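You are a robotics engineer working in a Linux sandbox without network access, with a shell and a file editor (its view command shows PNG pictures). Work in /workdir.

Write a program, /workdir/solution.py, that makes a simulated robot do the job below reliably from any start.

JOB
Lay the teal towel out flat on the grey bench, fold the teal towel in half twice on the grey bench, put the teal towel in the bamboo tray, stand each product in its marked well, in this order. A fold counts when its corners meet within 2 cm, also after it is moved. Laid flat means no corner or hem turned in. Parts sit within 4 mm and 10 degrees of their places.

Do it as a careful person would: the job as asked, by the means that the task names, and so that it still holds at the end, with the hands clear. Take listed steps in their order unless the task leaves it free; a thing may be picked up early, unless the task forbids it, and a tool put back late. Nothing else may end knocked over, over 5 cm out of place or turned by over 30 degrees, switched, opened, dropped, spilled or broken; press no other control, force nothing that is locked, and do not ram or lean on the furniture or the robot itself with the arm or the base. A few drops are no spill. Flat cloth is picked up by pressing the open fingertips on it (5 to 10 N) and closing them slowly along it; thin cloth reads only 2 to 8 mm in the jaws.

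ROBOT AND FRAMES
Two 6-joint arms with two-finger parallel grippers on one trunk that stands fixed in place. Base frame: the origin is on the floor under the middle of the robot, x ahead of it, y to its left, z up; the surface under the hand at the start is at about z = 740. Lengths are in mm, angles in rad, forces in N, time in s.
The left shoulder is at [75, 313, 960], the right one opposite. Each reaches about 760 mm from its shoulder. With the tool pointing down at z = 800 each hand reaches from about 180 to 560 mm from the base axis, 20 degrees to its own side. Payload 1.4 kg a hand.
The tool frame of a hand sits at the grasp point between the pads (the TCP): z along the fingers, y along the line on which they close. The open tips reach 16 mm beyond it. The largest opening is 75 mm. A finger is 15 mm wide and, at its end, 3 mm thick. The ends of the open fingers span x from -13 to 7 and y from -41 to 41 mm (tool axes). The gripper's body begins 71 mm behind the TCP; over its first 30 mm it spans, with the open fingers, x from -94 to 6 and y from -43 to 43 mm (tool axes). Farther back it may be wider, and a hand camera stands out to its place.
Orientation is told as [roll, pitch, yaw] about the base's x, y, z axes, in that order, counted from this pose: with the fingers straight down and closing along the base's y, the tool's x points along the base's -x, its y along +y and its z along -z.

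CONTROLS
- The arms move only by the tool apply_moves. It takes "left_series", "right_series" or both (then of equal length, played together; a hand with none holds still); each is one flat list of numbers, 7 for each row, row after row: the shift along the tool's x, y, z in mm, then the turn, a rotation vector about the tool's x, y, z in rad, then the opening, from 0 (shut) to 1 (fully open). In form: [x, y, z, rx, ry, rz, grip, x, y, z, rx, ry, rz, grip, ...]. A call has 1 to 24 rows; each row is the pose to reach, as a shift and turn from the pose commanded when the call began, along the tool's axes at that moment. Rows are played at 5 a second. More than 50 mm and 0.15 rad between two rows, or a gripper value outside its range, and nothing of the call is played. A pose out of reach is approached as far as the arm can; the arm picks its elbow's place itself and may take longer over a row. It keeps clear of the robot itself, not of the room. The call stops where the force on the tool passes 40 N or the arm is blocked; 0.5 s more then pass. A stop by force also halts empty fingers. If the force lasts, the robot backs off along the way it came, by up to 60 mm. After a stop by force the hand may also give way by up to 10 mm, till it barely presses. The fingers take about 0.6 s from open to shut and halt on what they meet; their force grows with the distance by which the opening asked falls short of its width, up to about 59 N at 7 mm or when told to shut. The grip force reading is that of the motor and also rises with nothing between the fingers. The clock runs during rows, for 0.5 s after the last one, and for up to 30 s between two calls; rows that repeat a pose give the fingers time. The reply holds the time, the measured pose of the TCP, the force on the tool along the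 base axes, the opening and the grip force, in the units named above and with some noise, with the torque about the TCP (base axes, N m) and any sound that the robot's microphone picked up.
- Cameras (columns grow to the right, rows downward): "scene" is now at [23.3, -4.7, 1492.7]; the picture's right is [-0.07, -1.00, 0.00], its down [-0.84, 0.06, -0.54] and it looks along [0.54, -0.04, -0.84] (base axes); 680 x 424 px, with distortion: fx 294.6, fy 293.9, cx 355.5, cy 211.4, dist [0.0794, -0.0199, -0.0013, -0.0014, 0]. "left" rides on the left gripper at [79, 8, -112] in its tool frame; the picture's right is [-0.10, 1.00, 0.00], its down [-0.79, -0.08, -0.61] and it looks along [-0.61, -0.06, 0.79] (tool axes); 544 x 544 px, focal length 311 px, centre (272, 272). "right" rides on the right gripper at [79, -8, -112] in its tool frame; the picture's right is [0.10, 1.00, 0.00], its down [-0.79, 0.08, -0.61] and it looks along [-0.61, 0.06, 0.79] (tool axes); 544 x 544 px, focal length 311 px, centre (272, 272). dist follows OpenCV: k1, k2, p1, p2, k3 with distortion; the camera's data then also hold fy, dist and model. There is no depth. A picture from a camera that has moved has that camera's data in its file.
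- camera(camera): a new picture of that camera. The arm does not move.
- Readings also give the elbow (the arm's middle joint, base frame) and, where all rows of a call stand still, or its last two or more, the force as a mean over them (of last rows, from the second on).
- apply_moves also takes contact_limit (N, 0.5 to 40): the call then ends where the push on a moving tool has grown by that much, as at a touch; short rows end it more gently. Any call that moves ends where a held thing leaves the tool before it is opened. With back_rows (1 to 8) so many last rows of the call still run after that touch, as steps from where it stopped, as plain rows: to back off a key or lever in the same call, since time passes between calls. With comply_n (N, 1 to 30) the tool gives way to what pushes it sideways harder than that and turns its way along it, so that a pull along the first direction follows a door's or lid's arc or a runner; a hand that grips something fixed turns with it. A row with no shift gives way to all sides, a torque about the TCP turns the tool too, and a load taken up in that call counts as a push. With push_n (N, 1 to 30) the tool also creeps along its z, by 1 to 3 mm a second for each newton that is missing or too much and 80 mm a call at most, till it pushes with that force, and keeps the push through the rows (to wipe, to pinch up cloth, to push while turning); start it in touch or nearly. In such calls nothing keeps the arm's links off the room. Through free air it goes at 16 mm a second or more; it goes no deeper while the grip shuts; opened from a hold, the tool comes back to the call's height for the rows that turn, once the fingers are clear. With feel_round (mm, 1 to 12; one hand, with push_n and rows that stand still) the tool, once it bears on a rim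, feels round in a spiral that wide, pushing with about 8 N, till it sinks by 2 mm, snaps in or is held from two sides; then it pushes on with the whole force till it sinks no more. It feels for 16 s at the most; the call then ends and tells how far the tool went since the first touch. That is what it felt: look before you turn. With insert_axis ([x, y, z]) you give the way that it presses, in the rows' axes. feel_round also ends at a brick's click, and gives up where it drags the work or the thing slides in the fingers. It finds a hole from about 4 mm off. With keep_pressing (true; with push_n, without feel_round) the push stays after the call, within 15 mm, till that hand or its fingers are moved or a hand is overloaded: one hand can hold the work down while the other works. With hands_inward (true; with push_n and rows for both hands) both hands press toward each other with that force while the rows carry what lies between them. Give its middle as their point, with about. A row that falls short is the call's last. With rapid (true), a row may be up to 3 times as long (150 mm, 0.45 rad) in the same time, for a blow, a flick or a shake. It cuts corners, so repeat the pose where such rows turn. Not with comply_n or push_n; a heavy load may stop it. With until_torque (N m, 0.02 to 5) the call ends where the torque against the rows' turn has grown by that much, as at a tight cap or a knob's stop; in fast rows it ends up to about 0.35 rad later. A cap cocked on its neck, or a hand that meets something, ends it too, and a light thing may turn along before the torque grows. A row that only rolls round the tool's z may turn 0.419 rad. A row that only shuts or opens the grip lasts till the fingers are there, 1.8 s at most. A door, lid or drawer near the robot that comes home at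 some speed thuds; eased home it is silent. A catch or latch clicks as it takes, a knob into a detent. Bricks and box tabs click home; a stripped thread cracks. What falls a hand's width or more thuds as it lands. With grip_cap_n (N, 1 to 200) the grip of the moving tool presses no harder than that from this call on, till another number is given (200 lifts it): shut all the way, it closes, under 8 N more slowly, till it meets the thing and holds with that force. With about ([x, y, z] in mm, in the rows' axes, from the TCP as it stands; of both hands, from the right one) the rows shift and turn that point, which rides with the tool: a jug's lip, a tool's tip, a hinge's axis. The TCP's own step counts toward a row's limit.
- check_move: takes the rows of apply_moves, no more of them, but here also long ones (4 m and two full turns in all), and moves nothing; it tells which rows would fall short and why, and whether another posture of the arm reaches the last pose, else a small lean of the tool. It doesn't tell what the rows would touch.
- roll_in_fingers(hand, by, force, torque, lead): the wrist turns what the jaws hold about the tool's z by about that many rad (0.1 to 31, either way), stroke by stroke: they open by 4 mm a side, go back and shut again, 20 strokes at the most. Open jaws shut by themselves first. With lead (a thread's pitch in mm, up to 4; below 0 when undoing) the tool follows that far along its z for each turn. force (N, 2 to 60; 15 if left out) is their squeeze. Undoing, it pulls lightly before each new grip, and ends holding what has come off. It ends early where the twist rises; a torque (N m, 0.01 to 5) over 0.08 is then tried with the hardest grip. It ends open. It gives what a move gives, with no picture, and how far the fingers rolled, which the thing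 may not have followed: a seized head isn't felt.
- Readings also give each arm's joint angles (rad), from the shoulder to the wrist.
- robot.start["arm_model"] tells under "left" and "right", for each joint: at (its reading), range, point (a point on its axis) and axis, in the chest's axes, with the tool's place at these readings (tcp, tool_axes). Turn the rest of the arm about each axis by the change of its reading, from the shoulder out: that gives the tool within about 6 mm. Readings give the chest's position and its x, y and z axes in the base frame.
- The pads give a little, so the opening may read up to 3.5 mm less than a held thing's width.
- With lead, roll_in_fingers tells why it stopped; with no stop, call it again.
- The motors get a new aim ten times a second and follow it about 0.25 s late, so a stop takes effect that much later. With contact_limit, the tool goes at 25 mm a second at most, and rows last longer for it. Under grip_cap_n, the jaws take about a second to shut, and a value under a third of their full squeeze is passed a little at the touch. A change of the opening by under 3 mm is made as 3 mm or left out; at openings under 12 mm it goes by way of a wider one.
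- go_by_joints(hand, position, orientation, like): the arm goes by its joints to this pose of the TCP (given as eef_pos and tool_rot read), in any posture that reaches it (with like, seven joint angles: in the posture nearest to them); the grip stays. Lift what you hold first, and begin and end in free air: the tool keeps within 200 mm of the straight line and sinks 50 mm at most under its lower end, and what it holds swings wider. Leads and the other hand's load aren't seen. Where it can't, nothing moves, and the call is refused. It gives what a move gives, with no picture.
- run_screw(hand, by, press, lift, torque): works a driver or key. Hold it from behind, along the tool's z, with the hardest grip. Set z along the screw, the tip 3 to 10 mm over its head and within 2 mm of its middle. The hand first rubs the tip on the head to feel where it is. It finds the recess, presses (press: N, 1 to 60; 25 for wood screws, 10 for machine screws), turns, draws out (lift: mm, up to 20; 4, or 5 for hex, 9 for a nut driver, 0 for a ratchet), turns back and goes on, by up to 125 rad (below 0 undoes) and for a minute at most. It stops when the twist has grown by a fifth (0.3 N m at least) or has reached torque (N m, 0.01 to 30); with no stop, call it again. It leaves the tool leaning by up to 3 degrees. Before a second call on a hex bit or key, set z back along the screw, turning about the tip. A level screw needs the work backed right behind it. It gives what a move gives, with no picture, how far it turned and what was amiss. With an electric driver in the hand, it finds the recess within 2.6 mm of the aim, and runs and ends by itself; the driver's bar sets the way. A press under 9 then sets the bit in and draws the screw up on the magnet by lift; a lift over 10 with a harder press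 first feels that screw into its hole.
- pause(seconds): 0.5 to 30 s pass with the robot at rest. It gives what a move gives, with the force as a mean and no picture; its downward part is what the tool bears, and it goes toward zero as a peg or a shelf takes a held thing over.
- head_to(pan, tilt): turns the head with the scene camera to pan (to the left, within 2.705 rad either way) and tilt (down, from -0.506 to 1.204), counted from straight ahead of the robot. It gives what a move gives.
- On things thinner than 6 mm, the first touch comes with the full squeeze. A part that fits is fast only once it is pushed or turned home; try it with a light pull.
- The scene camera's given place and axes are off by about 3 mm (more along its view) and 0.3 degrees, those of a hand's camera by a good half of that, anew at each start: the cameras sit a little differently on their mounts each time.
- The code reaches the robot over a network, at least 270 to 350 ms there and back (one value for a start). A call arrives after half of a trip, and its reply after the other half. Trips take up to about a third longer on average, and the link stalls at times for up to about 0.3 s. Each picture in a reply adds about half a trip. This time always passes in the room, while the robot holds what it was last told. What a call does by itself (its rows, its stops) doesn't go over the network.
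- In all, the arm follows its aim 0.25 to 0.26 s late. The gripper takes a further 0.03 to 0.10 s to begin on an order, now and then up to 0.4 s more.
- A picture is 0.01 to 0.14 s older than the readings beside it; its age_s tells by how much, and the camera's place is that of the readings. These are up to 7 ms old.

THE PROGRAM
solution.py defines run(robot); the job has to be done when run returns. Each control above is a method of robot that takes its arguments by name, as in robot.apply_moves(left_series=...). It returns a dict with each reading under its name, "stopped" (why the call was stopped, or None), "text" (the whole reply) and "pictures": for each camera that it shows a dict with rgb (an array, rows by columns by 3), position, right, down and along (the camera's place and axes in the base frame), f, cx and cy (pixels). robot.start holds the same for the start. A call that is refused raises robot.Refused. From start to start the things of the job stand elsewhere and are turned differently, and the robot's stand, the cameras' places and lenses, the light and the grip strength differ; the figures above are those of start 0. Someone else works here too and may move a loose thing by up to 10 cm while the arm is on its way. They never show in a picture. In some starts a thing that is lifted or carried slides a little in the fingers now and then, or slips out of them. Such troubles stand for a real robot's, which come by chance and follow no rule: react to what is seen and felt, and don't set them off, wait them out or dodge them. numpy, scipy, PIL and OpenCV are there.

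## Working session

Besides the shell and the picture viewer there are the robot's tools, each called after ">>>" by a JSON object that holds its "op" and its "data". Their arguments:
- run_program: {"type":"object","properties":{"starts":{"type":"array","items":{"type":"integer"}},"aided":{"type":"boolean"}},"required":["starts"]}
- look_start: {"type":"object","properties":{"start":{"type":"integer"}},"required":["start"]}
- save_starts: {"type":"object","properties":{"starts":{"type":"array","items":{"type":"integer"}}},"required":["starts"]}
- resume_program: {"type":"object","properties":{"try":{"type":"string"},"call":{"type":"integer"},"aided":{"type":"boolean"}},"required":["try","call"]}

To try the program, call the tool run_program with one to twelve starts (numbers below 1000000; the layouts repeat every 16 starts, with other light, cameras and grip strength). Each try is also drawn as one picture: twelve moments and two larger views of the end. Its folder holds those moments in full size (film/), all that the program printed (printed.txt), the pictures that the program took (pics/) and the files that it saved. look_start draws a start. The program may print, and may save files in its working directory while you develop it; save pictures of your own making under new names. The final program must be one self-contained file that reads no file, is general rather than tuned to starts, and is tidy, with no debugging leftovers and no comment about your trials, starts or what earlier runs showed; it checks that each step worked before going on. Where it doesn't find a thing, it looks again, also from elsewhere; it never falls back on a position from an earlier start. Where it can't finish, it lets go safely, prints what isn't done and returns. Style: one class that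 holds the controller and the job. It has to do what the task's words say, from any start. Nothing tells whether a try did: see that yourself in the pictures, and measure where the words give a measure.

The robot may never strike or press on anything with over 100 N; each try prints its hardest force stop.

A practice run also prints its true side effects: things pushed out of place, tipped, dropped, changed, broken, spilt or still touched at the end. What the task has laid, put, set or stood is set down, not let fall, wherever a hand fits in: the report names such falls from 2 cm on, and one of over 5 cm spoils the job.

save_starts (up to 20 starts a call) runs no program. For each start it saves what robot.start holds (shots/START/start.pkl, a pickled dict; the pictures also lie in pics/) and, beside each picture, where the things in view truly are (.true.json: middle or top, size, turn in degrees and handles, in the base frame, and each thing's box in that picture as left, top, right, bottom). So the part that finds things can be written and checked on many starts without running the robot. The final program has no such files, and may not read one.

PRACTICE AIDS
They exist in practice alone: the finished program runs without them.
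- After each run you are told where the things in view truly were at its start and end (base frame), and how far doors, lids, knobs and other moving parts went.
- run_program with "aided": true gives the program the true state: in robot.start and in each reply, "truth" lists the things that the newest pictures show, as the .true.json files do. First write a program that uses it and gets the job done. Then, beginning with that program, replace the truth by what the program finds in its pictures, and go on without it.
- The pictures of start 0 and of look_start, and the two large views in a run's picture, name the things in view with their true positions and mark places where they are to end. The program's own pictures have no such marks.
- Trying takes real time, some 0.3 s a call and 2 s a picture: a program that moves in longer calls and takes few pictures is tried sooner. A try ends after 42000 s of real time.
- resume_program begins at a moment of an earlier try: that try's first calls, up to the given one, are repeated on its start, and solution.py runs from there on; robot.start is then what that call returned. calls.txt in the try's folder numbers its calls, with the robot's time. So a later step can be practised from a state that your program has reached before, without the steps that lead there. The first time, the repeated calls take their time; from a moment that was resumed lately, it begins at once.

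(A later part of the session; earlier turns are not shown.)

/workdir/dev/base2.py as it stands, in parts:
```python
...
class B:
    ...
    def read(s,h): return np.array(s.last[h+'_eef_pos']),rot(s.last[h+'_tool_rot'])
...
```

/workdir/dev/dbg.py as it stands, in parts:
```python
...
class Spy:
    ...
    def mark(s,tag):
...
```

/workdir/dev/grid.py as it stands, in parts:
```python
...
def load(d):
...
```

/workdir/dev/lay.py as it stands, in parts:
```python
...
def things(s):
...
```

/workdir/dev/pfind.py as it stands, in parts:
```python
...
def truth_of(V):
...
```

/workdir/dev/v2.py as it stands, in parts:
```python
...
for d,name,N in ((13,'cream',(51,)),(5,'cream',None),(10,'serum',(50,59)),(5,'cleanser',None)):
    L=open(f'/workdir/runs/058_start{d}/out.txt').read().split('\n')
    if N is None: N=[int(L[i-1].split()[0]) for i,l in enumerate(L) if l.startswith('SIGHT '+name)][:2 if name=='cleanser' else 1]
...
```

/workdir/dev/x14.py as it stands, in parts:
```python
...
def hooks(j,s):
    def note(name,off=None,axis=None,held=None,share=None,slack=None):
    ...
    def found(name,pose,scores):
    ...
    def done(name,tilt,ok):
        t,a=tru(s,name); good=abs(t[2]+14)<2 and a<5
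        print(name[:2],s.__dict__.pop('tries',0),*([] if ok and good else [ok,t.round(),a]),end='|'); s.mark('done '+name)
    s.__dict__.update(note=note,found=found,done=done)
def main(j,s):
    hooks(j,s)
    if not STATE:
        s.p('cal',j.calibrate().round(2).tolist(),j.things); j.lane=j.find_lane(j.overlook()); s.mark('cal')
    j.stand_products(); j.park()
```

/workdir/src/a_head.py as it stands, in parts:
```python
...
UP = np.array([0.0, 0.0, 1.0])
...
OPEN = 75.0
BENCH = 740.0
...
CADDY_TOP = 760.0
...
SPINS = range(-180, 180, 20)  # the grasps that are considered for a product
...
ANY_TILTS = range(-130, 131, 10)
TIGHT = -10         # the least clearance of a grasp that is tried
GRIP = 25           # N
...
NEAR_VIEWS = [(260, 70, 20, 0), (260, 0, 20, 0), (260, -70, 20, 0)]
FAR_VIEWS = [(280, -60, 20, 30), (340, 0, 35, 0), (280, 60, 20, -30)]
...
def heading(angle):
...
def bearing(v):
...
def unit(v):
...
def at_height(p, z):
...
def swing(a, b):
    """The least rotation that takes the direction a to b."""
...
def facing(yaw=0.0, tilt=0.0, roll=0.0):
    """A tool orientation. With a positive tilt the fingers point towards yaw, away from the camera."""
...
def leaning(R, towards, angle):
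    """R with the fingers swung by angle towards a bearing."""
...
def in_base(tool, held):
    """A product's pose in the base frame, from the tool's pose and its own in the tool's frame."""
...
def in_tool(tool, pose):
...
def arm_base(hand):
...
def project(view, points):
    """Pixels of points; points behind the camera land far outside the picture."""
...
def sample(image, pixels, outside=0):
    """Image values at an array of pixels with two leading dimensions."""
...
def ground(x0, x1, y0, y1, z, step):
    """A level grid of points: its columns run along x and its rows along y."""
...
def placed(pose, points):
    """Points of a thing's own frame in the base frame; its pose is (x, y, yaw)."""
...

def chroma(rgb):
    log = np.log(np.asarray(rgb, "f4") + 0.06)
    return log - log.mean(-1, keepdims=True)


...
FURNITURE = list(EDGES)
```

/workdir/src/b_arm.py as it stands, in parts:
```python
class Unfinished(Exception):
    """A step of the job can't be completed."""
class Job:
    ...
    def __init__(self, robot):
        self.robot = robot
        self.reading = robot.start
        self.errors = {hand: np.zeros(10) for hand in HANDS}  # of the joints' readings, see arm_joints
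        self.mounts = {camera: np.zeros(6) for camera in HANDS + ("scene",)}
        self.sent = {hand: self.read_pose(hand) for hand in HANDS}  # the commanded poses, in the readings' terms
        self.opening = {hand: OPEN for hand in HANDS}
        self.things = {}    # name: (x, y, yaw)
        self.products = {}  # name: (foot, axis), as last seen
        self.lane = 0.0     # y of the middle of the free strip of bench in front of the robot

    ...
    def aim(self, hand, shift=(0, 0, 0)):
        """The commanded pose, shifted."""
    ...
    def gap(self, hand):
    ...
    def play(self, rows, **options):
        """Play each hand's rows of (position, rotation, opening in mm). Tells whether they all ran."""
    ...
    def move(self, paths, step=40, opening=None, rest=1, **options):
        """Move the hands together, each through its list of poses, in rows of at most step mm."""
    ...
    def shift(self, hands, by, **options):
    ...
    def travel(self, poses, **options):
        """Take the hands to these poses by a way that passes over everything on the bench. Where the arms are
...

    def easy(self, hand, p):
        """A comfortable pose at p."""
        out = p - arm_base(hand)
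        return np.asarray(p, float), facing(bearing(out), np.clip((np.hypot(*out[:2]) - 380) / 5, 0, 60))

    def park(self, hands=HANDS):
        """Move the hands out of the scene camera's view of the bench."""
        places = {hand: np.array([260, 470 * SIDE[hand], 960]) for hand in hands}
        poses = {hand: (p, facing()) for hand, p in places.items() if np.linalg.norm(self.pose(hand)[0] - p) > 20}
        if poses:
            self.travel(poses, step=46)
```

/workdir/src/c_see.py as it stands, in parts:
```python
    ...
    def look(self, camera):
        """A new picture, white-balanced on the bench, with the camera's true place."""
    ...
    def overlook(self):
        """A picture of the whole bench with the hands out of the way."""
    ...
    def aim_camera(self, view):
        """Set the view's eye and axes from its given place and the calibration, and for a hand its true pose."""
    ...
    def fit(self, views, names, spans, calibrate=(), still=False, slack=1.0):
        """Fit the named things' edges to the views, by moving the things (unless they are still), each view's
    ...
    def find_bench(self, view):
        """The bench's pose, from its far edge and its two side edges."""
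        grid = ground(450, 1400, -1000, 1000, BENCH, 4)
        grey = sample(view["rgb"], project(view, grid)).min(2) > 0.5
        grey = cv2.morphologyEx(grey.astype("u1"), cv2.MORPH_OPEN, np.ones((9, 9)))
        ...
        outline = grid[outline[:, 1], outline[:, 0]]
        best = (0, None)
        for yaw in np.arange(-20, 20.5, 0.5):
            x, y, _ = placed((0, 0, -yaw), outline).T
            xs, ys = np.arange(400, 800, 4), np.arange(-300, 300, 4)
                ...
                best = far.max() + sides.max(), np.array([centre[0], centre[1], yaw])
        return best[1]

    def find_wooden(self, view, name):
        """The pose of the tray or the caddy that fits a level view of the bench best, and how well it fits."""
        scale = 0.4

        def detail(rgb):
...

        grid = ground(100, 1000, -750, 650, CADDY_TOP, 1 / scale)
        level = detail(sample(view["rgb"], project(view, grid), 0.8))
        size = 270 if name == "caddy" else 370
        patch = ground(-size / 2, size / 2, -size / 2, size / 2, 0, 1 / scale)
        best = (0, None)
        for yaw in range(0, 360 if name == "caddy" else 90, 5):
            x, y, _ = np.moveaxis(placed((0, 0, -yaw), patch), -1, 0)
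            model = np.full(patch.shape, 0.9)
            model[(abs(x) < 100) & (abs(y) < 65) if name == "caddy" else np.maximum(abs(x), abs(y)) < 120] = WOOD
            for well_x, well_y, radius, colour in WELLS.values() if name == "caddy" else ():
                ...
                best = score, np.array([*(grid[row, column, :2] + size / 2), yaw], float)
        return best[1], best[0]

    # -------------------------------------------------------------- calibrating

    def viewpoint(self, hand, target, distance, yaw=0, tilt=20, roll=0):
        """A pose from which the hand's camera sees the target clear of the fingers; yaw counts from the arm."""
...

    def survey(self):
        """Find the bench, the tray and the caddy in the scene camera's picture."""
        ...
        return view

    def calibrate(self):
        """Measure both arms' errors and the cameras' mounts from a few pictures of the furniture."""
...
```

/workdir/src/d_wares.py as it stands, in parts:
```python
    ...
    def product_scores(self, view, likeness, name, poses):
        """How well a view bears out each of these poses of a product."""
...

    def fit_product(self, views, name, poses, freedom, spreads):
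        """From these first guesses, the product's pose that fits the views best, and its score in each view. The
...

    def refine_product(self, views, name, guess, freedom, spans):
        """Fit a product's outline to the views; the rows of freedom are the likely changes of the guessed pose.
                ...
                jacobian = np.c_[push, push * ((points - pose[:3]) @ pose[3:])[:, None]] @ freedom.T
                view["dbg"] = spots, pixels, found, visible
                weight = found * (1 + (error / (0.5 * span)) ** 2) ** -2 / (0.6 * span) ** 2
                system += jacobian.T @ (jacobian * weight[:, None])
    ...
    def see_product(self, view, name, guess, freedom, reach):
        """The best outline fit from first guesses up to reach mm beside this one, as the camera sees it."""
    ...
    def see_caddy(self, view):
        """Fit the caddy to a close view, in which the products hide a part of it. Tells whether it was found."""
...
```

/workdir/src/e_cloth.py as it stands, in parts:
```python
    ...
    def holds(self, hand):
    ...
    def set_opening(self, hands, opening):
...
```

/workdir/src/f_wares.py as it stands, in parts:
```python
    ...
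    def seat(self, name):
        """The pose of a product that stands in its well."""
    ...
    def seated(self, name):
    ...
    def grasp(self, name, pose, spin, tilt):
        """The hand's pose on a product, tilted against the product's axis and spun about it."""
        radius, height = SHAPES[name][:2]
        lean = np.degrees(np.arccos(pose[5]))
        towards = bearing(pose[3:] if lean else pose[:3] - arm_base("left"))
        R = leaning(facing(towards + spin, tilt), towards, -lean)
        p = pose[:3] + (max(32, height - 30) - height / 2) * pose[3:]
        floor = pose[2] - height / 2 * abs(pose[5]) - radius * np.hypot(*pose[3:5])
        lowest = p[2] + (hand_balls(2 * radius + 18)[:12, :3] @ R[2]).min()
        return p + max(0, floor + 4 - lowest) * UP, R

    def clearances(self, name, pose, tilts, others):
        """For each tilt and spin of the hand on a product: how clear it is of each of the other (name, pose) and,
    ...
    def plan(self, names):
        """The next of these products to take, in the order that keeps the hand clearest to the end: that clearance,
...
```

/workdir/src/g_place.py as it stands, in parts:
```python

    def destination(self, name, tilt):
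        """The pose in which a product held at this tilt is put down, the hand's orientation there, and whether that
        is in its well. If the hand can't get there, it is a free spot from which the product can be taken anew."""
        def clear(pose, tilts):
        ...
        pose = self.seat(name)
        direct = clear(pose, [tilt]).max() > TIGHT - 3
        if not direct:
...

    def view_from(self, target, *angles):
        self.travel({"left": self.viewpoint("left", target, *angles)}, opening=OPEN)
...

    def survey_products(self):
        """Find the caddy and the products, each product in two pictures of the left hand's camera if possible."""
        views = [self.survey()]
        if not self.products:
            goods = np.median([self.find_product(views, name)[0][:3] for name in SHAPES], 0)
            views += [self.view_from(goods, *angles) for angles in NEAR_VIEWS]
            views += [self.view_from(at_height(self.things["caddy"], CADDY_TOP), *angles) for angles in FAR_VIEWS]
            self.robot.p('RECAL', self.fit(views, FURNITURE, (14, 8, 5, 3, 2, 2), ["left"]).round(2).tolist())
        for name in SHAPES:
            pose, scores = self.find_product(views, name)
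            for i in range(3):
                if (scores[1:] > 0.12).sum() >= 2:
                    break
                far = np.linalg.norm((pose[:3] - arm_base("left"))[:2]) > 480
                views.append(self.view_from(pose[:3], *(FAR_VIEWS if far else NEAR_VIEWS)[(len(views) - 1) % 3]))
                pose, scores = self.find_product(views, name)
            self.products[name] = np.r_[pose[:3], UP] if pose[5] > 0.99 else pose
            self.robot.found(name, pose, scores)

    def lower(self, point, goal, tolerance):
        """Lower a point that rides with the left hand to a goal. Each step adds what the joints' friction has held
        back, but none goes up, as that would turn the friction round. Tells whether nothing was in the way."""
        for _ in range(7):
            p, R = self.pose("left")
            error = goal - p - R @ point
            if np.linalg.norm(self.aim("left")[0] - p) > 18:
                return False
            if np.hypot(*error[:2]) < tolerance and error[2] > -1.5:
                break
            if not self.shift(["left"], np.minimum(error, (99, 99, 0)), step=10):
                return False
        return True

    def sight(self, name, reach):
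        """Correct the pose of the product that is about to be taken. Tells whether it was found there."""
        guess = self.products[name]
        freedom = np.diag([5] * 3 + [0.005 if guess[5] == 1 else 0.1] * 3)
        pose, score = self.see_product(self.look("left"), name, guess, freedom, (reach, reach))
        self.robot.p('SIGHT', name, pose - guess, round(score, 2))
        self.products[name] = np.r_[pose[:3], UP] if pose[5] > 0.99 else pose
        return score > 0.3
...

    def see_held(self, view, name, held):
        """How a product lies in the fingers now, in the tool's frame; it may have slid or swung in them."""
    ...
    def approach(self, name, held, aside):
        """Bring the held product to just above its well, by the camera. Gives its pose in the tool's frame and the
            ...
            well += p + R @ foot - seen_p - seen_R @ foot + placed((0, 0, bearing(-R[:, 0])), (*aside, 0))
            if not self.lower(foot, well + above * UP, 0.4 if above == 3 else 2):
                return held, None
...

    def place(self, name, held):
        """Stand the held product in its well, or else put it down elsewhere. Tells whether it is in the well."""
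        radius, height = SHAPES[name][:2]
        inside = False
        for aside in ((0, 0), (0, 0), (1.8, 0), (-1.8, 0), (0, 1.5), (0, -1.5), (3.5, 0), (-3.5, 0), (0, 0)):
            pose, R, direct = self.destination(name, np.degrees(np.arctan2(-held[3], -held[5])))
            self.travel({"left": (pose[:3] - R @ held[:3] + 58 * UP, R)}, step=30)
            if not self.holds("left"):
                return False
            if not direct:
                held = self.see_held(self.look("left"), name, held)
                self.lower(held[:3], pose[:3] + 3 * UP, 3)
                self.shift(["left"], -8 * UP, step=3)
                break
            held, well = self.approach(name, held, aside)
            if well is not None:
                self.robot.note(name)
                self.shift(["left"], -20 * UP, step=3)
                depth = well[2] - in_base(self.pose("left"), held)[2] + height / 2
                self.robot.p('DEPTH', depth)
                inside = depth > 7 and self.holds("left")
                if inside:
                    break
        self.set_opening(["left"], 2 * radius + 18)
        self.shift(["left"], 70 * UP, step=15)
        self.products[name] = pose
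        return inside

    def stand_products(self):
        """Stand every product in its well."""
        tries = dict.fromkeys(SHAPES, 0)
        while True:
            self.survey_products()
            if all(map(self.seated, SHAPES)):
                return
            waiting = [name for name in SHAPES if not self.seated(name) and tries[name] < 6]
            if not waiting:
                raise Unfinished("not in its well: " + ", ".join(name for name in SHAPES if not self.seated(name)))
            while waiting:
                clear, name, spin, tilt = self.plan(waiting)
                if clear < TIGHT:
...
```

```bash
cd /workdir && grep -n "" runs/058_start3/out.txt | sed -n '/PLAN cleanser 12/,/done cleanser 117/p' | cut -d: -f2- | grep -v "cam left\|HELD" | sed 's/shift\/lower\///; s/gap.*//' | cut -c1-130 | sed -n '8,62p'; for s in 0 3 4 5 6 9 10 13; do grep -A2 PLUNGE runs/058_start$s/out.txt | grep -E "PLUNGE|DEPTH" | awk '/PLUNGE/{printf "%s ",substr($0,8)} /DEPTH/{printf "D%.0f | ",$2}'; echo; done
```

```text
66 140.9 pick l tips [478.9 277.1 790.6] err [-0.8  0.8 -0.7] [0.1 0.3 0.2] F [-1.0, 0.3, 1.0] 
67 142.1 pick l tips [482.7 276.1 792.6] err [0.1 0.4 1.3] [ 0.1 -0.1  0.1] F [2.0, 1.0, 0.1] 
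68 145.0 pick/stand_products/_run_code l tips [483.  276.1 792.8] err [0.4 0.4 1.5] [ 0.1 -0.2  0. ] F [0.3, -0.3, 0.7] 
69 147.2 shift/pick/stand_products l tips [478.4 276.4 844.7] err [-3.9  0.8 -6.4] [0.1 1.  0.1] F [0.7, 0.0, -1.8] 
70 151.6 carry/travel/place l tips [713.5 148.5 852.8] err [-0.8  3.   0.5] [-0.1  0.5  0.6] F [13.6, -3.4, 0.1] 
NOTE cleanser foot [-8.1  1.1 43.1] true [-7.5  0.6 43. ] ERR [-0.   0.   0.1] tilt 0.9 2 held [16.1 -1.6  6. ] 0.96 [-0.  -0.   0
72 153.8 approach l tips [718.8 146.3 825.3] err [-3.5  1.8 -3.7] [0.1 1.1 0.4] F [-3.0, 1.3, 0.9] 
73 155.0 approach l tips [723.4 145.9 826.6] err [-2.4  0.5 -2.5] [-0.1  0.6  0.4] F [-4.3, 0.8, -0.4] 
74 156.3 approach l tips [721.8 147.1 822.2] err [-2.2  0.2 -6.9] [-0.   0.9  0.4] F [1.3, 0.0, 0.0] 
NOTE cleanser foot [-1.2 -1.7 12.5] true [-0.5 -1.4 14. ] ERR [ 0.3 -0.8 -1.5] tilt 1.6 2 held [14.9 -1.3  5.8] 0.92 [ 0.  -0.  -0
76 158.2 approach l tips [723.4 148.2 819. ] err [-1.9 -0.4 -0.6] [-0.1  0.6  0.4] F [0.1, -1.6, 0.2] 
77 159.4 approach l tips [722.5 149.1 813.2] err [-2.2 -0.1 -0.2] [-0.   0.7  0.4] F [0.1, -1.2, 0.0] 
78 160.6 approach l tips [722.3 148.7 811. ] err [-2.8 -0.2 -1.8] [-0.   0.9  0.3] F [-1.5, -0.1, 1.1] 
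79 161.8 approach l tips [722.3 148.7 811. ] err [-3.5 -0.3 -1.8] [-0.   0.9  0.3] F [-3.1, 0.7, -0.3] 
80 163.1 approach l tips [724.4 149.1 810.7] err [-2.2 -0.  -2.2] [-0.   0.7  0.4] F [-4.2, 0.1, -0.9] 
81 164.2 approach l tips [721.8 149.1 806.1] err [-3.1  0.3 -6.7] [0.  1.1 0.3] F [1.8, -0.2, -1.5] 
82 165.5 approach l tips [722.3 148.7 807.3] err [-4.   0.3 -5.5] [0.  1.  0.3] F [-2.7, 0.9, -0.7] 
PLUNGE [ 0.5  0.6 -1. ] 2
83 167.9 shift/place/stand_products l tips [727.5 148.6 806.2] err [ 0.9  0.2 13.1] [-0.3 -0.4  0.3] F [-0.3, -0.6, 2.6] 
DEPTH 3.892623312516548
84 170.9 carry/travel/place l tips [720.1 149.8 854. ] err [-1.6  0.5  0. ] [-0.1  0.1 -0.3] F [-2.5, 1.3, -0.6] 
NOTE cleanser foot [-4.6  2.5 45.5] true [-3.5  2.6 46. ] ERR [-0.9 -0.5 -0.5] tilt 0.6 1 held [13.7 -0.8  5.8] 0.96 [ 0.  0. -0.]
86 173.2 approach l tips [721.8 148.  823.9] err [-4.3  1.2 -4.4] [ 0.1  1.1 -0.4] F [-4.3, 0.7, -0.3] 
87 174.5 approach l tips [727.5 148.  826. ] err [-2.5  2.1 -2.3] [ 0.1  0.6 -0.2] F [-16.6, 2.8, -1.0] 
88 175.7 approach l tips [724.5 146.5 820.2] err [-3.   1.4 -8.1] [ 0.2  1.1 -0.2] F [2.8, 0.0, -0.4] 
NOTE cleanser foot [-1.3  2.6 11.1] true [ 0.5  1.6 11. ] ERR [-0.7  0.2  0.1] tilt 1.9 3 held [13.8 -1.   5.5] 0.79 [-0.  -0.  -0
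90 177.6 approach l tips [725.5 144.6 819. ] err [-3.4  2.2 -1.2] [ 0.2  0.8 -0.2] F [-1.4, 0.1, 0.9] 
91 178.9 approach l tips [725.8 142.9 811.7] err [-3.1  1.3 -1.6] [ 0.2  0.8 -0.2] F [0.6, -0.1, -0.2] 
92 180.1 approach l tips [725.9 143.3 811.7] err [-2.8  0.8 -1.6] [ 0.2  0.8 -0.2] F [-2.1, 0.3, 0.2] 
93 181.3 approach l tips [725.9 143.3 811.6] err [-2.5  0.3 -1.7] [ 0.2  0.8 -0.2] F [-1.3, 0.8, 0.6] 
94 182.6 approach l tips [724.7 144.2 807.6] err [-3.3  0.8 -5.7] [ 0.2  1.  -0.2] F [2.3, -0.9, -0.2] 
95 183.8 approach l tips [725.1 143.7 809.3] err [-3.9  0.7 -4. ] [ 0.2  1.  -0.2] F [-3.1, 0.8, -0.1] 
96 185.0 approach l tips [726.  143.7 810.2] err [-3.7  0.6 -3.1] [ 0.2  0.8 -0.2] F [-4.4, 0.8, -0.2] 
PLUNGE [ 1.5 -1.4  1. ] 2
97 187.4 shift/place/stand_products l tips [730.8 142.6 807.2] err [ 0.9 -0.5 13.6] [-0.1 -0.3 -0.2] F [-2.3, 0.9, 3.2] 
DEPTH 2.275524184026608
98 190.4 carry/travel/place l tips [720.4 144.8 850.4] err [-3.9  0.1 -2.5] [ 0.   0.6 -0.1] F [-3.5, 0.9, -0.4] 
NOTE cleanser foot [-8.2 -0.7 41.6] true [-6.9 -1.2 42. ] ERR [-0.6 -0.1 -0.4] tilt 1.3 2 held [14.  -1.   5.2] 0.98 [0. 0. 0.] [0
100 192.8 approach l tips [730.4 142.8 829.3] err [-3.9 -2.1 -2. ] [-0.   0.6 -0.1] F [-4.6, 0.9, -0.8] 
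101 193.9 approach l tips [731.8 146.8 829. ] err [-2.5 -0.4 -1.8] [-0.   0.6  0. ] F [1.0, -0.7, 0.3] 
102 195.2 approach l tips [728.6 146.6 821.5] err [-4.1  0.9 -8.9] [ 0.2  1.2 -0. ] F [2.0, -0.8, -0.6] 
103 196.8 approach l tips [732.8 143.3 829.3] err [-2.4 -0.7 -1.2] [ 0.   0.5 -0. ] F [13.7, -3.7, -0.4] 
104 198.0 approach l tips [728.3 146.7 817.1] err [ -4.2   0.9 -12.6] [0.3 1.7 0. ] F [3.5, -0.6, -1.2] 
105 199.2 approach l tips [733.  144.3 829. ] err [-2.8  0.3 -1. ] [ 0.   0.6 -0.1] F [-3.3, 1.6, -1.2] 
106 200.4 approach l tips [728.7 145.8 817.2] err [ -4.3   1.  -12.3] [0.2 1.6 0. ] F [2.5, -0.3, -0.8] 
NOTE cleanser foot [-3.5  4.   7.7] true [0.1 2.8 7. ] ERR [-2.2  0.4  0.7] tilt 2.1 3 held [13.9 -1.   5.4] 0.67 [-0.  -0.  -1.7]
108 202.2 approach l tips [737.4 140.9 827. ] err [-1.1  0.7  1.9] [-0.1  0.1 -0.3] F [-4.8, 2.1, -0.3] 
109 203.6 approach l tips [734.9 142.6 811.1] err [1.1 1.6 0. ] [-0.1  0.  -0.1] F [15.2, -2.9, -0.7] 
110 204.8 approach l tips [733.6 142.1 809.8] err [ 2.1  2.1 -1.4] [-0.  -0.2  0. ] F [4.2, 0.5, 0.2] 
111 206.1 approach l tips [731.9 141.7 809.3] err [ 1.7  2.2 -1.9] [ 0.1 -0.1 -0. ] F [4.8, -0.7, -0.5] 
112 207.3 approach l tips [729.5 141.3 806.9] err [-1.1  1.9 -4. ] [ 0.2  0.6 -0.1] F [4.3, -1.3, -1.2] 
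113 208.5 approach l tips [732.5 140.  808.9] err [-1.7  0.5 -2.1] [ 0.2  0.7 -0.1] F [-4.9, 1.7, -0.5] 
114 209.7 approach l tips [732.9 141.  809.6] err [-1.9  0.2 -1.3] [ 0.2  0.7 -0.1] F [-2.7, 0.9, 0.6] 
PLUNGE [ 3.1 -2.2  0. ] 2
115 212.1 shift/place/stand_products l tips [733.4 141.3 795.2] err [-1.4  0.4  4.2] [ 0.2  0.3 -0. ] F [-1.0, -1.0, 1.0] 
[-0.1 -0.6  1. ] 0 D15 | [ 1.3 -1.2  2. ] 1 D14 | [-0.9 -0.6 -2. ] 1 D14 | [-0.3  0.2  4. ] 0 D14 | 
[-0.8  0.6  4. ] 1 D15 | [ 0.3 -0.4  3. ] 1 D14 | [ 0.5  0.6 -1. ] 2 D4 | [ 1.5 -1.4  1. ] 2 D2 | [ 3.1 -2.2  0. ] 2 D15 | [-0.5  0.6  3. ] 1 D15 | [-0.6  0.2 -2. ] 1 D15 | [ 2.6 -1.4  0. ] 0 D1 | [ 1.6  0.6 -2. ] 1 D14 | [-0.6  0.2  3. ] 2 D14 | [-0.2 -2.  -2. ] 1 D14 | [ 1.8  0.  -1. ] 1 D15 | [-0.5 -1.4  2. ] 1 D15 | [ 0.8 -1.  -1. ] 1 D14 | [-1.2  1.  -4. ] 1 D14 | [ 2.8 -3.   0. ] 1 D1 | [-0.2  0.   2. ] 1 D14 | 
[-3.4  0.8  4. ] 6 D13 | [1.5 0.8 3. ] 2 D14 | [-0.6 -1.5 -0. ] 1 D13 | [ 0.1 -0.6  2. ] 1 D14 | [ 0.3  0.6 -1. ] 1 D14 | [1.3 0.3 2. ] 0 D12 | 
[ 0.2 -1.   5. ] 1 D15 | [-2.7 -0.2 -3. ] 7 D13 | [0.7 0.1 0. ] 0 D14 | [ 1. -0. -1.] 0 D13 | [0.5 0.3 2. ] 0 D14 | [-1.1  0.1  2. ] 2 D14 | 
[-2.1  1.4 -3. ] 6 D13 | [-0.8 -1.2 -2. ] 2 D14 | [-1.1 -1.7 -3. ] 1 D14 | [-0.1  0.3  0. ] 1 D13 | [1.2 0.7 3. ] 0 D14 | [ 1.2 -0.3  1. ] 0 D14 | 
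[-3.2  1.5  2. ] 7 D13 | [-3.7  0.6  1. ] 7 D13 | [ 1.5 -1.2  2. ] 1 D13 | [0.1 0.1 0. ] 0 D13 | [-0.  -0.1  3. ] 0 D13 | [ 1.6 -0.8  0. ] 0 D14 | 
[-0.3  1.4 -2. ] 1 D14 | [-0.1 -0.3 -2. ] 1 D1 | [ 0.7 -1.1 -2. ] 2 D14 | [-0.8 -0.2 -1. ] 1 D15 | [ 1.7 -0.3 -1. ] 1 D14 | [ 1.3  0.6 -1. ] 1 D14 | 
[ 1.6 -0.7  0. ] 1 D15 | [0.2 0.3 0. ] 2 D15 | [ 0.5 -1.8  3. ] 3 D3 | [-1.5 -1.8  1. ] 3 D3 | [-0.6 -1.2 -2. ] 4 D14 | [1.4 1.  0. ] 1 D15 | [ 1.2 -1.5  1. ] 1 D15 | [1. 0. 3.] 5 D16 | [ 1.2  1.5 -3. ] 0 D14 | [1. 0. 3.] 1 D15 | [ 2.  -2.1  1. ] 3 D14 | [2.  1.9 2. ] 1 D2 | [ 3.  -1.1 -2. ] 2 D14 | [-0.8  0.5 -5. ] 0 D15 | [ 0.2 -0.5  0. ] 1 D14 | 
```

```bash
cd /workdir && cp -r src src_bak_$(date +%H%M) && python3 - <<'E'
import re
def sub(f,a,b,n=1):
    s=open(f).read(); assert s.count(a)>=1,(f,a); open(f,'w').write(s.replace(a,b,n))
def between(f,a,b,new):
    s=open(f).read(); i=s.index(a); k=s.index(b,i) if b else len(s); open(f,'w').write(s[:i]+new+s[k:])
between('src/b_arm.py','    def easy(','    def park(','')
sub('src/b_arm.py','''        self.products = {}  # name: (foot, axis), as last seen
''','''        self.products = {}  # name: middle and axis, as last seen
        self.stood = set()  # the products that are in their wells
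''')
# furniture search
sub('src/c_see.py','''        """The pose of the tray or the caddy that fits a level view of the bench best, and how well it fits."""''',
'''        """The pose of the tray or the caddy that fits a level view of the bench best, near the last one if any."""''')
sub('src/c_see.py','''        grid = ground(100, 1000, -750, 650, CADDY_TOP, 1 / scale)
        level = detail(sample(view["rgb"], project(view, grid), 0.8))
        size = 270 if name == "caddy" else 370
''','''        size = 270 if name == "caddy" else 370
        window = (100, 1000, -750, 650)
        if name in self.things:
            window = self.things[name][[0, 0, 1, 1]] + np.array([-1, 1, -1, 1]) * (size / 2 + 115)
        grid = ground(*window, CADDY_TOP, 1 / scale)
        level = detail(sample(view["rgb"], project(view, grid), 0.8))
''')
sub('src/c_see.py','''        best = (0, None)
        for yaw in range(0, 360 if''','''        best = (-1, None)
        for yaw in range(0, 360 if''')
sub('src/c_see.py','''        return best[1], best[0]

    # -------------------------------------------------------------- calibrating''','''        return best[1]

    # -------------------------------------------------------------- calibrating''')
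between('src/c_see.py','    def survey(self):','    def calibrate(','''    def survey(self, names=("tray", "caddy")):
        """Find the tray or the caddy in the scene camera's picture, if need be with the head turned aside."""
        def fits(name):
            return name in self.things and self.fit([view], [name], (4, 4, 2))[0] > 0.45

        pan, tilt = self.head
        known = {name: pose.copy() for name, pose in self.things.items()}
        for aside in (0, 0.3, -0.3):
            if aside:
                self.reading = self.robot.head_to(pan=pan + aside, tilt=tilt)
            view = self.overlook()
            if "bench" not in self.things:
                known["bench"] = self.things["bench"] = self.find_bench(view)
            for name in names:
                if not fits(name):
                    self.things[name] = self.find_wooden(view, name)
            missing = [name for name in names if not fits(name)]
            if not missing:
                break
            self.things = {name: pose.copy() for name, pose in known.items()}
        if aside:
            self.reading = self.robot.head_to(pan=pan, tilt=tilt)
        if missing:
            raise Unfinished(f"the {missing[0]} isn't to be seen")
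        return view

''')
sub('src/c_see.py','''        views = [self.survey()]
        targets''','''        views = [self.survey()]
        self.fit(views, FURNITURE, (4, 4, 2))
        targets''')
# products: seeing
sub('src/d_wares.py','''    def fit_product(self, views''','''    def surface(self, points):
        """The height of the caddy or the bench under these points."""
        caddy = self.things["caddy"]
        own = placed((0, 0, -caddy[2]), points - at_height(caddy, 0))
        return np.where((abs(own[:, :2]) < (100, 65)).all(1), CADDY_TOP, BENCH)

    def product_prior(self, name, poses):
        """How likely these poses of a product are in themselves: it is mostly upright, and never sunk in wood."""
        upright = unit(poses[:, 3:])[:, 2] > 0.995
        in_well = upright & (np.linalg.norm(poses[:, :3] - self.seat(name)[:3], axis=1) < 6)
        return np.where(in_well, 1.5 + (name in self.stood),
                        (underside(name, poses) > self.surface(poses[:, :3]) - 8) * (1 + 0.3 * upright))

    def fit_product(self, views''')
between('src/d_wares.py','    def fit_product(self, views','    def refine_product(','''    def fit_product(self, views, name, poses, spreads):
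        """From these first guesses, the product's pose that fits the views best, and its score in each view. The
        spreads are the sizes of the changes to try, round by round."""
        chance = np.random.default_rng(0)
        for spread in spreads:
            maps = [self.likeness(view, name, max(0.5, spread * (0.3 if view["camera"] == "scene" else 0.9)))
                    for view in views]
            for _ in range(3):
                scores = np.array([self.product_scores(view, likeness, name, poses)
                                   for view, likeness in zip(views, maps)])
                order = np.argsort(-scores.sum(0) * self.product_prior(name, poses))
                best, score = poses[order[0]], scores[:, order[0]]
                cells = np.round(poses[order[:3000], :3] / (2 * spread))
                poses = poses[order[np.sort(np.unique(cells, axis=0, return_index=True)[1])[:int(6 + 10 * spread)]]]
                changes = chance.normal(0, spread, (len(poses) * 60, 6)) * np.repeat([1, 0.04], 3)
                changes[::3, 3:] = 0
                poses = np.r_[poses, np.tile(poses, (60, 1)) + changes * chance.uniform(0.2, 1, (len(changes), 1))]
        return np.r_[best[:3], unit(best[3:])], score

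    def find_product(self, views, name):
        """Search the bench for a product that stands or lies; gives its pose and its score in each view."""
        radius, height = SHAPES[name][:2]
        spots = ground(240, 800, -200, 600, 0, 5).reshape(-1, 3)
        spots[:, 2] = self.surface(spots)
        guesses = np.array([np.c_[spots + middle * UP, np.tile(axis, (len(spots), 1))] for middle, axis in
                            [(6 + height / 2, UP)] + [(3 + radius, heading(angle)) for angle in range(0, 360, 20)]])
        caps = guesses[..., :3] + (height / 2 - 4) * guesses[..., 3:]
        cues = np.array([sample(self.likeness(view, name, 4), project(view, caps)) for view in views])
        cue = (cues[..., 2] * np.linalg.norm(cues[..., :2], axis=-1) ** 0.5).sum(0)
        guesses = guesses.reshape(-1, 6)[np.argsort(-cue.ravel())[:20000]]
        known = [self.seat(name), self.products.get(name, guesses[0])]
        return self.fit_product(views, name, np.r_[known, guesses], (4, 2.5, 1.2))

''')
sub('src/d_wares.py','''                view["dbg"] = spots, pixels, found, visible
''','')
sub('src/a_head.py','''def chroma(rgb):''','''def underside(name, poses):
    """The height of a product's lowest point."""
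    x, y, z = unit(poses[..., 3:]).T
    return poses[..., 2] - SHAPES[name][1] / 2 * abs(z) - SHAPES[name][0] * np.hypot(x, y)


def righted(pose):
    """A product's pose, made upright if it nearly is."""
    return np.r_[pose[:3], UP] if pose[5] > 0.985 else pose


def chroma(rgb):''')
sub('src/f_wares.py','''        floor = pose[2] - height / 2 * abs(pose[5]) - radius * np.hypot(*pose[3:5])
''','')
sub('src/f_wares.py','max(0, floor + 4 - lowest)','max(0, max(BENCH, underside(name, pose)) + 4 - lowest)')
between('src/g_place.py','    def survey_products(','    def see_held(','''    def survey_products(self):
        """Find the caddy and the products, each product in two pictures of the left hand's camera if possible."""
        views = [self.survey(["caddy"])]
        loose = [self.products[name] if self.products else self.find_product(views, name)[0]
                 for name in SHAPES if name not in self.stood]
        if loose:
            views += [self.view_from(np.median(loose, 0)[:3], i) for i in range(3)]
        for i in range(3):
            views.append(self.view_from(at_height(self.things["caddy"], CADDY_TOP), i))
            if self.products:
                self.see_caddy(views[-1])
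        if not self.products:
            self.robot.p('RECAL', self.fit(views, FURNITURE, (14, 8, 5, 3, 2, 2), ["left"]).round(2).tolist())
        for name in SHAPES:
            pose, scores = self.find_product(views, name)
            for i in range(3):
                if (scores[1:] > 0.12).sum() >= 2 - (name in self.stood):
                    break
                views.append(self.view_from(pose[:3], i))
                pose, scores = self.find_product(views, name)
            self.products[name] = righted(pose)
            self.stood.discard(name)
            if self.seated(name) and scores[1:].max() > 0.12:
                self.stood.add(name)
            self.robot.found(name, pose, scores)

    def lower(self, point, goal, tolerance):
        """Bring a point that rides with the left hand down to a goal. Friction holds the joints back alike whenever
        they arrive from above, so each correction is a new descent. Tells whether nothing was in the way."""
        for _ in range(5):
            p, R = self.pose("left")
            error = goal - p - R @ point
            if np.linalg.norm(error * [1, 1, 0.25]) < tolerance:
                break
            if np.linalg.norm(self.aim("left")[0] - p) > 18 or not self.move(
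                    {"left": [self.aim("left", error + 18 * UP), self.aim("left", error)]}, step=10):
                return False
        return True

    def sight(self, name, reach):
        """Correct the pose of the product that is about to be taken. Tells whether it was found there."""
        view, guess = self.look("left"), self.products[name]
        freedom = np.diag([5, 5, 1.5 + 3.5 * guess[5]] + [0.005 if guess[5] == 1 else 0.1] * 2 + [0.02])
        guesses = [guess]
        if guess[5] < 1:
            near = guess + np.random.default_rng(0).normal(size=(3000, 6)) @ freedom
            guesses.append(self.fit_product([view], name, near, (1.2,))[0])
        pose, score = max((self.see_product(view, name, start, freedom, (reach, reach)) for start in guesses),
                          key=lambda fit: fit[1])
        self.robot.p('SIGHT', name, pose - guess, round(score, 2))
        if score > 0.27:
            self.products[name] = righted(pose)
        return score > 0.27

    def grips(self, name):
        """Whether the fingers are shut on the product's body."""
        return self.holds("left") and abs(self.gap("left") + 1.2 - 2 * SHAPES[name][0]) < 3

    def pick(self, name, spin, tilt):
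        """Take a product and lift it. Gives its pose in the tool's frame, or None if the hand stays empty."""
        radius, height = SHAPES[name][:2]
        p, R = self.grasp(name, self.products[name], spin, tilt)
        above = self.products[name][2] + max(radius, height / 2 * self.products[name][5]) - p[2] + 25
        if not self.travel({"left": (p + above * UP, R)}, opening=2 * radius + 18):
            return None
        if not self.sight(name, 12) or self.seated(name):
            return None
        p, R = self.grasp(name, self.products[name], spin, tilt)
        self.move({"left": [(p + (above - 4) * UP, R)]}, rest=0)
        for check in (True, False):
            if not self.lower(np.zeros(3), p, 1.8) or check and not self.sight(name, 0):
                return None
            p = self.grasp(name, self.products[name], spin, tilt)[0]
        self.play({"left": [(*self.aim("left"), 0)] * 4}, grip_cap_n=GRIP)
        held = in_tool(self.pose("left"), self.products[name]) * [1, 0, 1, 1, 0, 1]
        self.taken_at = self.aim("left")
        if self.grips(name):
            self.shift(["left"], 60 * UP, step=12)
        if self.grips(name):
            return held
        self.set_down(self.taken_at)
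        return None

    def set_down(self, pose):
        """Lower the left hand towards a pose till what it holds comes to rest, and let go."""
        if self.holds("left"):
            p, R = pose
            if np.linalg.norm((self.aim("left")[0] - p)[:2]) > 8:
                self.travel({"left": (p + 65 * UP, R)}, step=30)
            while p[2] - 10 < self.aim("left")[0][2] > self.pose("left")[0][2] - 9:
                if not self.shift(["left"], -6 * UP, step=3):
                    break
        self.set_opening(["left"], min(OPEN, self.gap("left") + 19))

''')
between('src/g_place.py','    def view_from(','    def survey_products(','''    def view_from(self, target, index):
        """The left hand camera's picture of a target from one of three sides."""
        far = np.linalg.norm((target - arm_base("left"))[:2]) > 480
        self.travel({"left": self.viewpoint("left", target, *(FAR_VIEWS if far else NEAR_VIEWS)[index])}, opening=OPEN)
        return self.look("left")

''')
sub('src/g_place.py','self.survey()\n                return held, None','self.survey(["caddy"])\n                return held, None')
sub('src/g_place.py','0.4 if above == 3 else 2','0.6 if above == 3 else 2.5')
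between('src/g_place.py','    def place(self',None,'''    def place(self, name, held):
        """Stand the held product in its well, or else set it down elsewhere. Tells whether it is in the well."""
        for aside in ((0, 0), (0, 0), (1.8, 0), (-1.8, 0), (0, 1.5), (0, -1.5), (3.5, 0), (-3.5, 0), (0, 0)):
            pose, R, direct = self.destination(name, np.degrees(np.arctan2(-held[3], -held[5])))
            if not direct:
                self.taken_at = pose[:3] - R @ held[:3], R
                break
            self.travel({"left": (pose[:3] - R @ held[:3] + 58 * UP, R)}, step=30)
            if not self.grips(name):
                break
            held, well = self.approach(name, held, aside)
            if well is not None:
                self.robot.note(name)
                self.shift(["left"], -20 * UP, step=3)
                depth = well[2] - underside(name, in_base(self.pose("left"), held))
                self.robot.p('DEPTH', depth)
                if depth > 8 and self.grips(name):
                    self.set_opening(["left"], 2 * SHAPES[name][0] + 18)
                    self.products[name] = self.seat(name)
                    self.stood.add(name)
                    return True
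        self.set_down(self.taken_at)
        self.products[name] = in_base(self.taken_at, held)
        return False

    def stand_products(self):
        """Stand every product in its well."""
        tries = dict.fromkeys(SHAPES, 0)
        while True:
            self.survey_products()
            if len(self.stood) == len(SHAPES):
                return
            waiting = [name for name in SHAPES if name not in self.stood and tries[name] < 7]
            if not waiting:
                raise Unfinished("not in its well: " + ", ".join(name for name in SHAPES if name not in self.stood))
            placed_well = True
            while waiting and placed_well:
                clear, name, spin, tilt = self.plan(waiting)
                if clear < TIGHT:
                    table = self.clearances(name, self.products[name], ANY_TILTS, list(self.products.items())).min(2)
                    clear, tilt, spin = table.max(), ANY_TILTS[table.max(1).argmax()], SPINS[table.max(0).argmax()]
                self.robot.p('PLAN', name, clear, spin, tilt)
                tries[name] += 1
                waiting.remove(name)
                if clear > TIGHT - 10:
                    held = self.pick(name, spin, tilt)
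                    placed_well = held is not None and self.place(name, held)
                    self.shift(["left"], 70 * UP, step=15)
                    self.robot.done(name, tilt, placed_well)
''')
sub('src/b_arm.py','''        self.lane = 0.0 ''','''        self.head = robot.start["head_pan_tilt"]
        self.taken_at = None  # where the left hand can set down the product that it holds
        self.lane = 0.0 ''')
E
python3 - <<'E'
import pickle
st,log=pickle.load(open('/workdir/runs/058_start0/log.pkl','rb'))
print([k for k in st if 'head' in k],[st[k] for k in st if 'head' in k], list(st))
E
```

```text
['head pan, tilt'] [[-0.068, 1.002]] ['stopped', 'text', 'clock', 'left_eef_pos', 'left_tool_rot', 'left_contact_force', 'left_wrist_torque', 'left_finger_gap', 'left_finger_force', 'left_joint angles', 'left_elbow', 'right_eef_pos', 'right_tool_rot', 'right_contact_force', 'right_wrist_torque', 'right_finger_gap', 'right_finger_force', 'right_joint angles', 'right_elbow', 'chest position', 'chest axes', 'head pan, tilt', 'truth', 'pictures', 'arm_model']
```

```bash
cd /workdir && python3 - <<'E'
def sub(f,a,b,n=1):
    s=open(f).read(); assert s.count(a)>=1,(f,a); open(f,'w').write(s.replace(a,b,n))
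sub('src/b_arm.py','robot.start["head_pan_tilt"]','robot.start["head pan, tilt"]')
sub('src/g_place.py','''    def destination(self, name, tilt):
        """The pose in which a product held at this tilt is put down, the hand's orientation there, and whether that
        is in its well. If the hand can't get there, it is a free spot from which the product can be taken anew."""''',
'''    def destination(self, name, tilt, direct):
        """The pose in which a product held at this tilt is put down, the hand's orientation there, and whether that
        is directly in its well. If not, it is a free spot from which the product can be taken anew."""''')
sub('src/g_place.py','direct = clear(pose, [tilt]).max() > TIGHT - 3','direct = direct and clear(pose, [tilt]).max() > TIGHT - 3')
sub('src/g_place.py','(3.5, 0), (-3.5, 0), (0, 0)):','(3.5, 0), (-3.5, 0), None):')
sub('src/g_place.py','np.arctan2(-held[3], -held[5])))\n','np.arctan2(-held[3], -held[5])), bool(aside))\n')
E
cat > dev/v4.py <<'E'
exec(open('/workdir/dev/pfind.py').read().split("if __name__=='__main__':\n  ims")[0])
for d,a,b in ((4,14,27),(0,14,27),(13,14,31),(10,14,27),(3,200,212),(0,132,143),(6,14,27)):
    j,V=views(f'/workdir/runs/058_start{d}',('scene','left'),lambda i,w:a<=i<=b and ('survey' in ''.join(w) or 'view_from' in w))
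    st,log=pickle.load(open(f'/workdir/runs/058_start{d}/log.pkl','rb')); state=next(q[3] for q in log if q[5]==V[-1]['n']+1)
    j.errors,j.mounts,j.things,pr=pickle.loads(state); j.products={}; j.stood=set(); [j.aim_camera(v) for v in V]
    P,T=truth_of(V); t0=time.time(); out=[]
    for n in SHAPES:
        p,sc=j.find_product(V,n); out.append(f"{n[:3]} {(p[:3]-P[n]['centre']).round().astype(int)} {round(np.degrees(np.arccos(p[5])))}/{P[n]['tilt']} {sc[1:].max():.2f}{'S' if np.linalg.norm(p[:3]-j.seat(n)[:3])<6 else ''}")
    print(d,len(V),' | '.join(out),round(time.time()-t0))
E
sed -i 's/j=Job(Fake(next(q\[2\] for q in log if .left_eef_pos. in q\[2\])))/j=Job(Fake({"head pan, tilt":[0,1],**next(q[2] for q in log if "left_eef_pos" in q[2])}))/' dev/grid.py; python3 dev/v4.py
```

```text
4 7 cle [-2 -1  0] 0/0 0.35 | ton [-3 -1  1] 0/0 0.48 | ser [-3 -2 -2] 0/0 0.41 | mas [-1 -1  2] 2/0 0.44 | cre [-2 -1  0] 1/0 0.48 | eye [-2 -1 -1] 1/0 0.57 15
0 7 cle [ 0 -1  0] 0/0 0.34 | ton [ 0 -1  0] 0/0 0.44 | ser [ 1 -2 -2] 1/0 0.36 | mas [ 0 -1 -1] 1/0 0.45 | cre [ 1 -1  1] 2/0 0.46 | eye [ 0 -1 -1] 0/0 0.53 15
13 9 cle [-4  5  0] 0/0 0.34 | ton [-5  4  0] 0/0 0.46 | ser [-5  5  1] 2/0 0.42 | mas [-4  3  0] 2/0 0.46 | cre [-4  8 -3] 6/18 0.26 | eye [-4  5  0] 1/0 0.57 19
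10 7 cle [-3  1 -1] 0/0 0.35 | ton [-1  1 -1] 3/0 0.43 | ser [-1  1 -1] 88/90 0.44 | mas [-4  1 -2] 2/0 0.43 | cre [-3  1 -1] 1/0 0.50 | eye [-3  1 -1] 1/0 0.50 14
3 7 cle [ 1  0 -2] 5/0 0.36 | ton [-2 -1  0] 6/0 0.43 | ser [-4 -1  2] 5/0 0.35 | mas [  7   2 -10] 5/0 0.47 | cre [-4  1  0] 5/0 0.53 | eye [-6 -1  1] 4/0 0.57 15
0 6 cle [-126 -258  -22] 113/0 0.18 | ton [1 0 2] 97/96 0.45 | ser [-2 -1  2] 2/0 0.33S | mas [ 1 -2  1] 3/0 0.40 | cre [-1 -1  1] 5/0 0.25S | eye [ 0 -1  1] 5/0 0.38S 13
6 7 cle [-2  0 -1] 0/0 0.39 | ton [-1  0 -1] 0/0 0.44 | ser [-1  0 -2] 1/0 0.29 | mas [ 0 -1 -2] 3/0 0.45 | cre [-1  0 -1] 1/0 0.47 | eye [-2  1 -1] 1/0 0.51 14
```

```bash
cd /workdir && python3 - <<'E'
def sub(f,a,b,n=1):
    s=open(f).read(); assert s.count(a)>=1,(f,a); open(f,'w').write(s.replace(a,b,n))
def between(f,a,b,new):
    s=open(f).read(); i=s.index(a); k=s.index(b,i) if b else len(s); open(f,'w').write(s[:i]+new+s[k:])
sub('src/d_wares.py','''        upright = unit(poses[:, 3:])[:, 2] > 0.995
        in_well = upright & (np''','''        rise = unit(poses[:, 3:])[:, 2]
        in_well = (rise > 0.995) & (np''')
sub('src/d_wares.py','(1 + 0.3 * upright))','(1 + 0.3 * (rise > 0.85)))')
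sub('src/f_wares.py','''        lean = np.degrees(np.arccos(pose[5]))
        towards = bearing(pose[3:] if lean else pose[:3] - arm_base("left"))
        R = leaning(facing(towards + spin, tilt), towards, -lean)
''','''        towards = bearing(pose[3:] if pose[5] < 0.7 else pose[:3] - arm_base("left"))
        R = swing(UP, pose[3:]) @ facing(towards + spin, tilt)
''')
between('src/g_place.py','    def sight(','    def grips(','''    def sight(self, name, reach):
        """Correct the pose of the product that is about to be taken. Tells whether it was found there."""
        view, guess = self.look("left"), self.products[name]
        freedom = np.diag([5, 5, 1.5 + 3.5 * guess[5], 0.1, 0.1, 0.02])
        pose, score = self.see_product(view, name, guess, freedom[:3] if guess[5] == 1 else freedom, (reach, reach))
        if score < 0.4:  # it may lean more than it seemed to
            near = guess + np.random.default_rng(0).normal(size=(3000, 6)) @ freedom * 1.2
            other = self.see_product(view, name, self.fit_product([view], name, near, (1.2,))[0], freedom, (0, 0))
            if other[1] > max(0.4, score + 0.1):
                pose, score = other
        self.robot.p('SIGHT', name, pose - guess, round(score, 2))
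        if score > 0.27:
            self.products[name] = righted(pose)
        return score > 0.27

''')
sub('src/a_head.py','pose[5] > 0.985','pose[5] > 0.99')
E
cat > dev/v5.py <<'E'
exec(open('/workdir/dev/pfind.py').read().split("if __name__=='__main__':\n  ims")[0])
for d in (13,10,5,0):
    L=open(f'/workdir/runs/058_start{d}/out.txt').read().split('\n')
    N={int(L[i-1].split()[0]):(l[6:l.index(' [')],float(l.split()[-1]),L[i-2]) for i,l in enumerate(L) if l.startswith('SIGHT ')}
    N=dict([x for x in N.items() if x[1][1]<.45][:9])
    j,V=views(f'/workdir/runs/058_start{d}',('left',),lambda i,w:i in N); j.stood=set()
    for v in V:
        j.errors,j.mounts,j.things,j.products=pickle.loads(v['state']); name,old,_=N[v['n']]
        t=next((t for k,t in v['truth'].items() if name in k),None); j.look=lambda c:v; j.robot.p=lambda *a:globals().update(A=a)
        ok=j.sight(name,12); p=j.products[name]
        print(d,v['n'],name,old,'->',A[3],ok,t and (p[:3]-t['centre']).round(),round(np.degrees(np.arccos(p[5]))),t and t['tilt'])
E
python3 dev/v5.py
```

```text
13 51 cream 0.23 -> 0.25 False [-4. 10.  1.] 12 18
13 67 eye gel 0.16 -> 0.42 True [-9.  4.  1.] 0 0
13 89 eye gel 0.14 -> 0.45 True [-9.  2.  1.] 0 0
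13 130 eye gel 0.2 -> 0.12 False [ 6.  6. -3.] 22 0
13 148 cleanser 0.04 -> 0.04 False [252. -78. -26.] 92 0
13 166 eye gel 0.19 -> 0.42 True [-8.  2.  2.] 0 0
13 182 cream 0.22 -> 0.25 False [-4. 11. -5.] 24 18
13 199 eye gel 0.21 -> 0.44 True [-10.   5.   0.] 0 0
13 215 cream 0.21 -> 0.16 False [-4. 10. -4.] 25 18
10 50 serum 0.35 -> 0.55 True [-8.  3. -3.] 90 90
10 59 serum 0.31 -> 0.47 True [-8.  2. -4.] 84 90
10 75 serum 0.39 -> 0.44 True [-8.  3. -4.] 90 90
10 84 serum 0.44 -> 0.52 True [-8.  2. -4.] 87 90
10 209 cleanser 0.25 -> 0.24 False [-32. 149. -35.] 102 0
10 223 serum 0.43 -> 0.56 True [-8.  3. -3.] 89 90
10 245 serum 0.42 -> 0.54 True [-8.  3. -2.] 90 90
10 268 serum 0.43 -> 0.54 True [-8.  2. -3.] 91 90
10 277 serum 0.43 -> 0.35 True [-8. -5. -5.] 87 90
5 28 cleanser 0.34 -> 0.35 True [-4.  1.  2.] 0 0
5 31 cleanser 0.44 -> 0.44 True [-5.  0.  1.] 0 0
5 63 cream 0.2 -> 0.19 False [-45.  39.  -1.] 0 0
0 144 cream 0.15 -> 0.18 False [7. 1. 2.] 48 0
0 166 toner 0.16 -> 0.55 True [0. 1. 7.] 98 92
0 197 cleanser 0.19 -> 0.23 False [-120. -260.  -23.] 112 0
0 212 cleanser 0.17 -> 0.2 False [-120. -260.  -22.] 114 0
0 227 cleanser 0.23 -> 0.24 False [-120. -260.  -22.] 113 0
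0 242 cream 0.15 -> 0.15 False [ 5. -2.  1.] 26 0
0 257 cleanser 0.22 -> 0.21 False [-119. -260.  -23.] 113 0
0 272 cleanser 0.2 -> 0.22 False [-120. -260.  -22.] 112 0
0 287 cleanser 0.23 -> 0.21 False [-120. -260.  -23.] 113 0
```

```bash
cd /workdir && sed -i 's/self.fit_product(\[view\], name, near, (1.2,))\[0\], freedom, (0, 0))/self.fit_product([view], name, near, (2.5, 1.2))[0], freedom, (0, 0))/' src/g_place.py && python3 dev/v5.py | grep -E "cream|cleanser" | head -8; python3 dev/v4.py | head -3
```

```text
13 51 cream 0.23 -> 0.47 True [-7.  7.  0.] 17 18
13 148 cleanser 0.04 -> 0.04 False [252. -78. -26.] 92 0
13 182 cream 0.22 -> 0.55 True [-6.  8.  1.] 17 18
13 215 cream 0.21 -> 0.58 True [-7.  9.  2.] 19 18
10 209 cleanser 0.25 -> 0.24 False [-32. 149. -35.] 102 0
5 28 cleanser 0.34 -> 0.35 True [-4.  1.  2.] 0 0
5 31 cleanser 0.44 -> 0.44 True [-5.  0.  1.] 0 0
5 63 cream 0.2 -> 0.19 False [-45.  39.  -1.] 0 0
4 7 cle [-2 -1  0] 0/0 0.35 | ton [-3 -1  1] 0/0 0.48 | ser [-3 -2 -2] 0/0 0.41 | mas [-1 -1  2] 4/0 0.42 | cre [-2 -1  1] 1/0 0.48 | eye [-2 -2 -1] 0/0 0.57 15
0 7 cle [ 0 -1  0] 0/0 0.34 | ton [ 0 -1  0] 0/0 0.44 | ser [ 1 -2 -2] 1/0 0.36 | mas [ 1 -2 -1] 2/0 0.46 | cre [ 1 -1  1] 2/0 0.46 | eye [ 0 -1 -1] 0/0 0.53 15
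13 9 cle [-4  5  0] 0/0 0.34 | ton [-5  4  0] 0/0 0.46 | ser [-5  5  1] 1/0 0.45 | mas [-5  4  0] 0/0 0.49 | cre [-4 10  2] 13/18 0.38 | eye [-4  5  0] 1/0 0.57 19
```

```bash
cd /workdir && python3 - <<'E'
s=open('dev/x14.py').read()
s=s.replace("s.mark('done '+name)","s.mark('done '+name)\n        if j.reading['clock']>620: raise RuntimeError('long')")
s=s.replace("j.stand_products(); j.park()","j.stand_products(); j.park(); print('END',int(j.reading['clock']))")
open('dev/x14.py','w').write(s)
E
python3 dev/build.py x14
```

```text
(no output)
```

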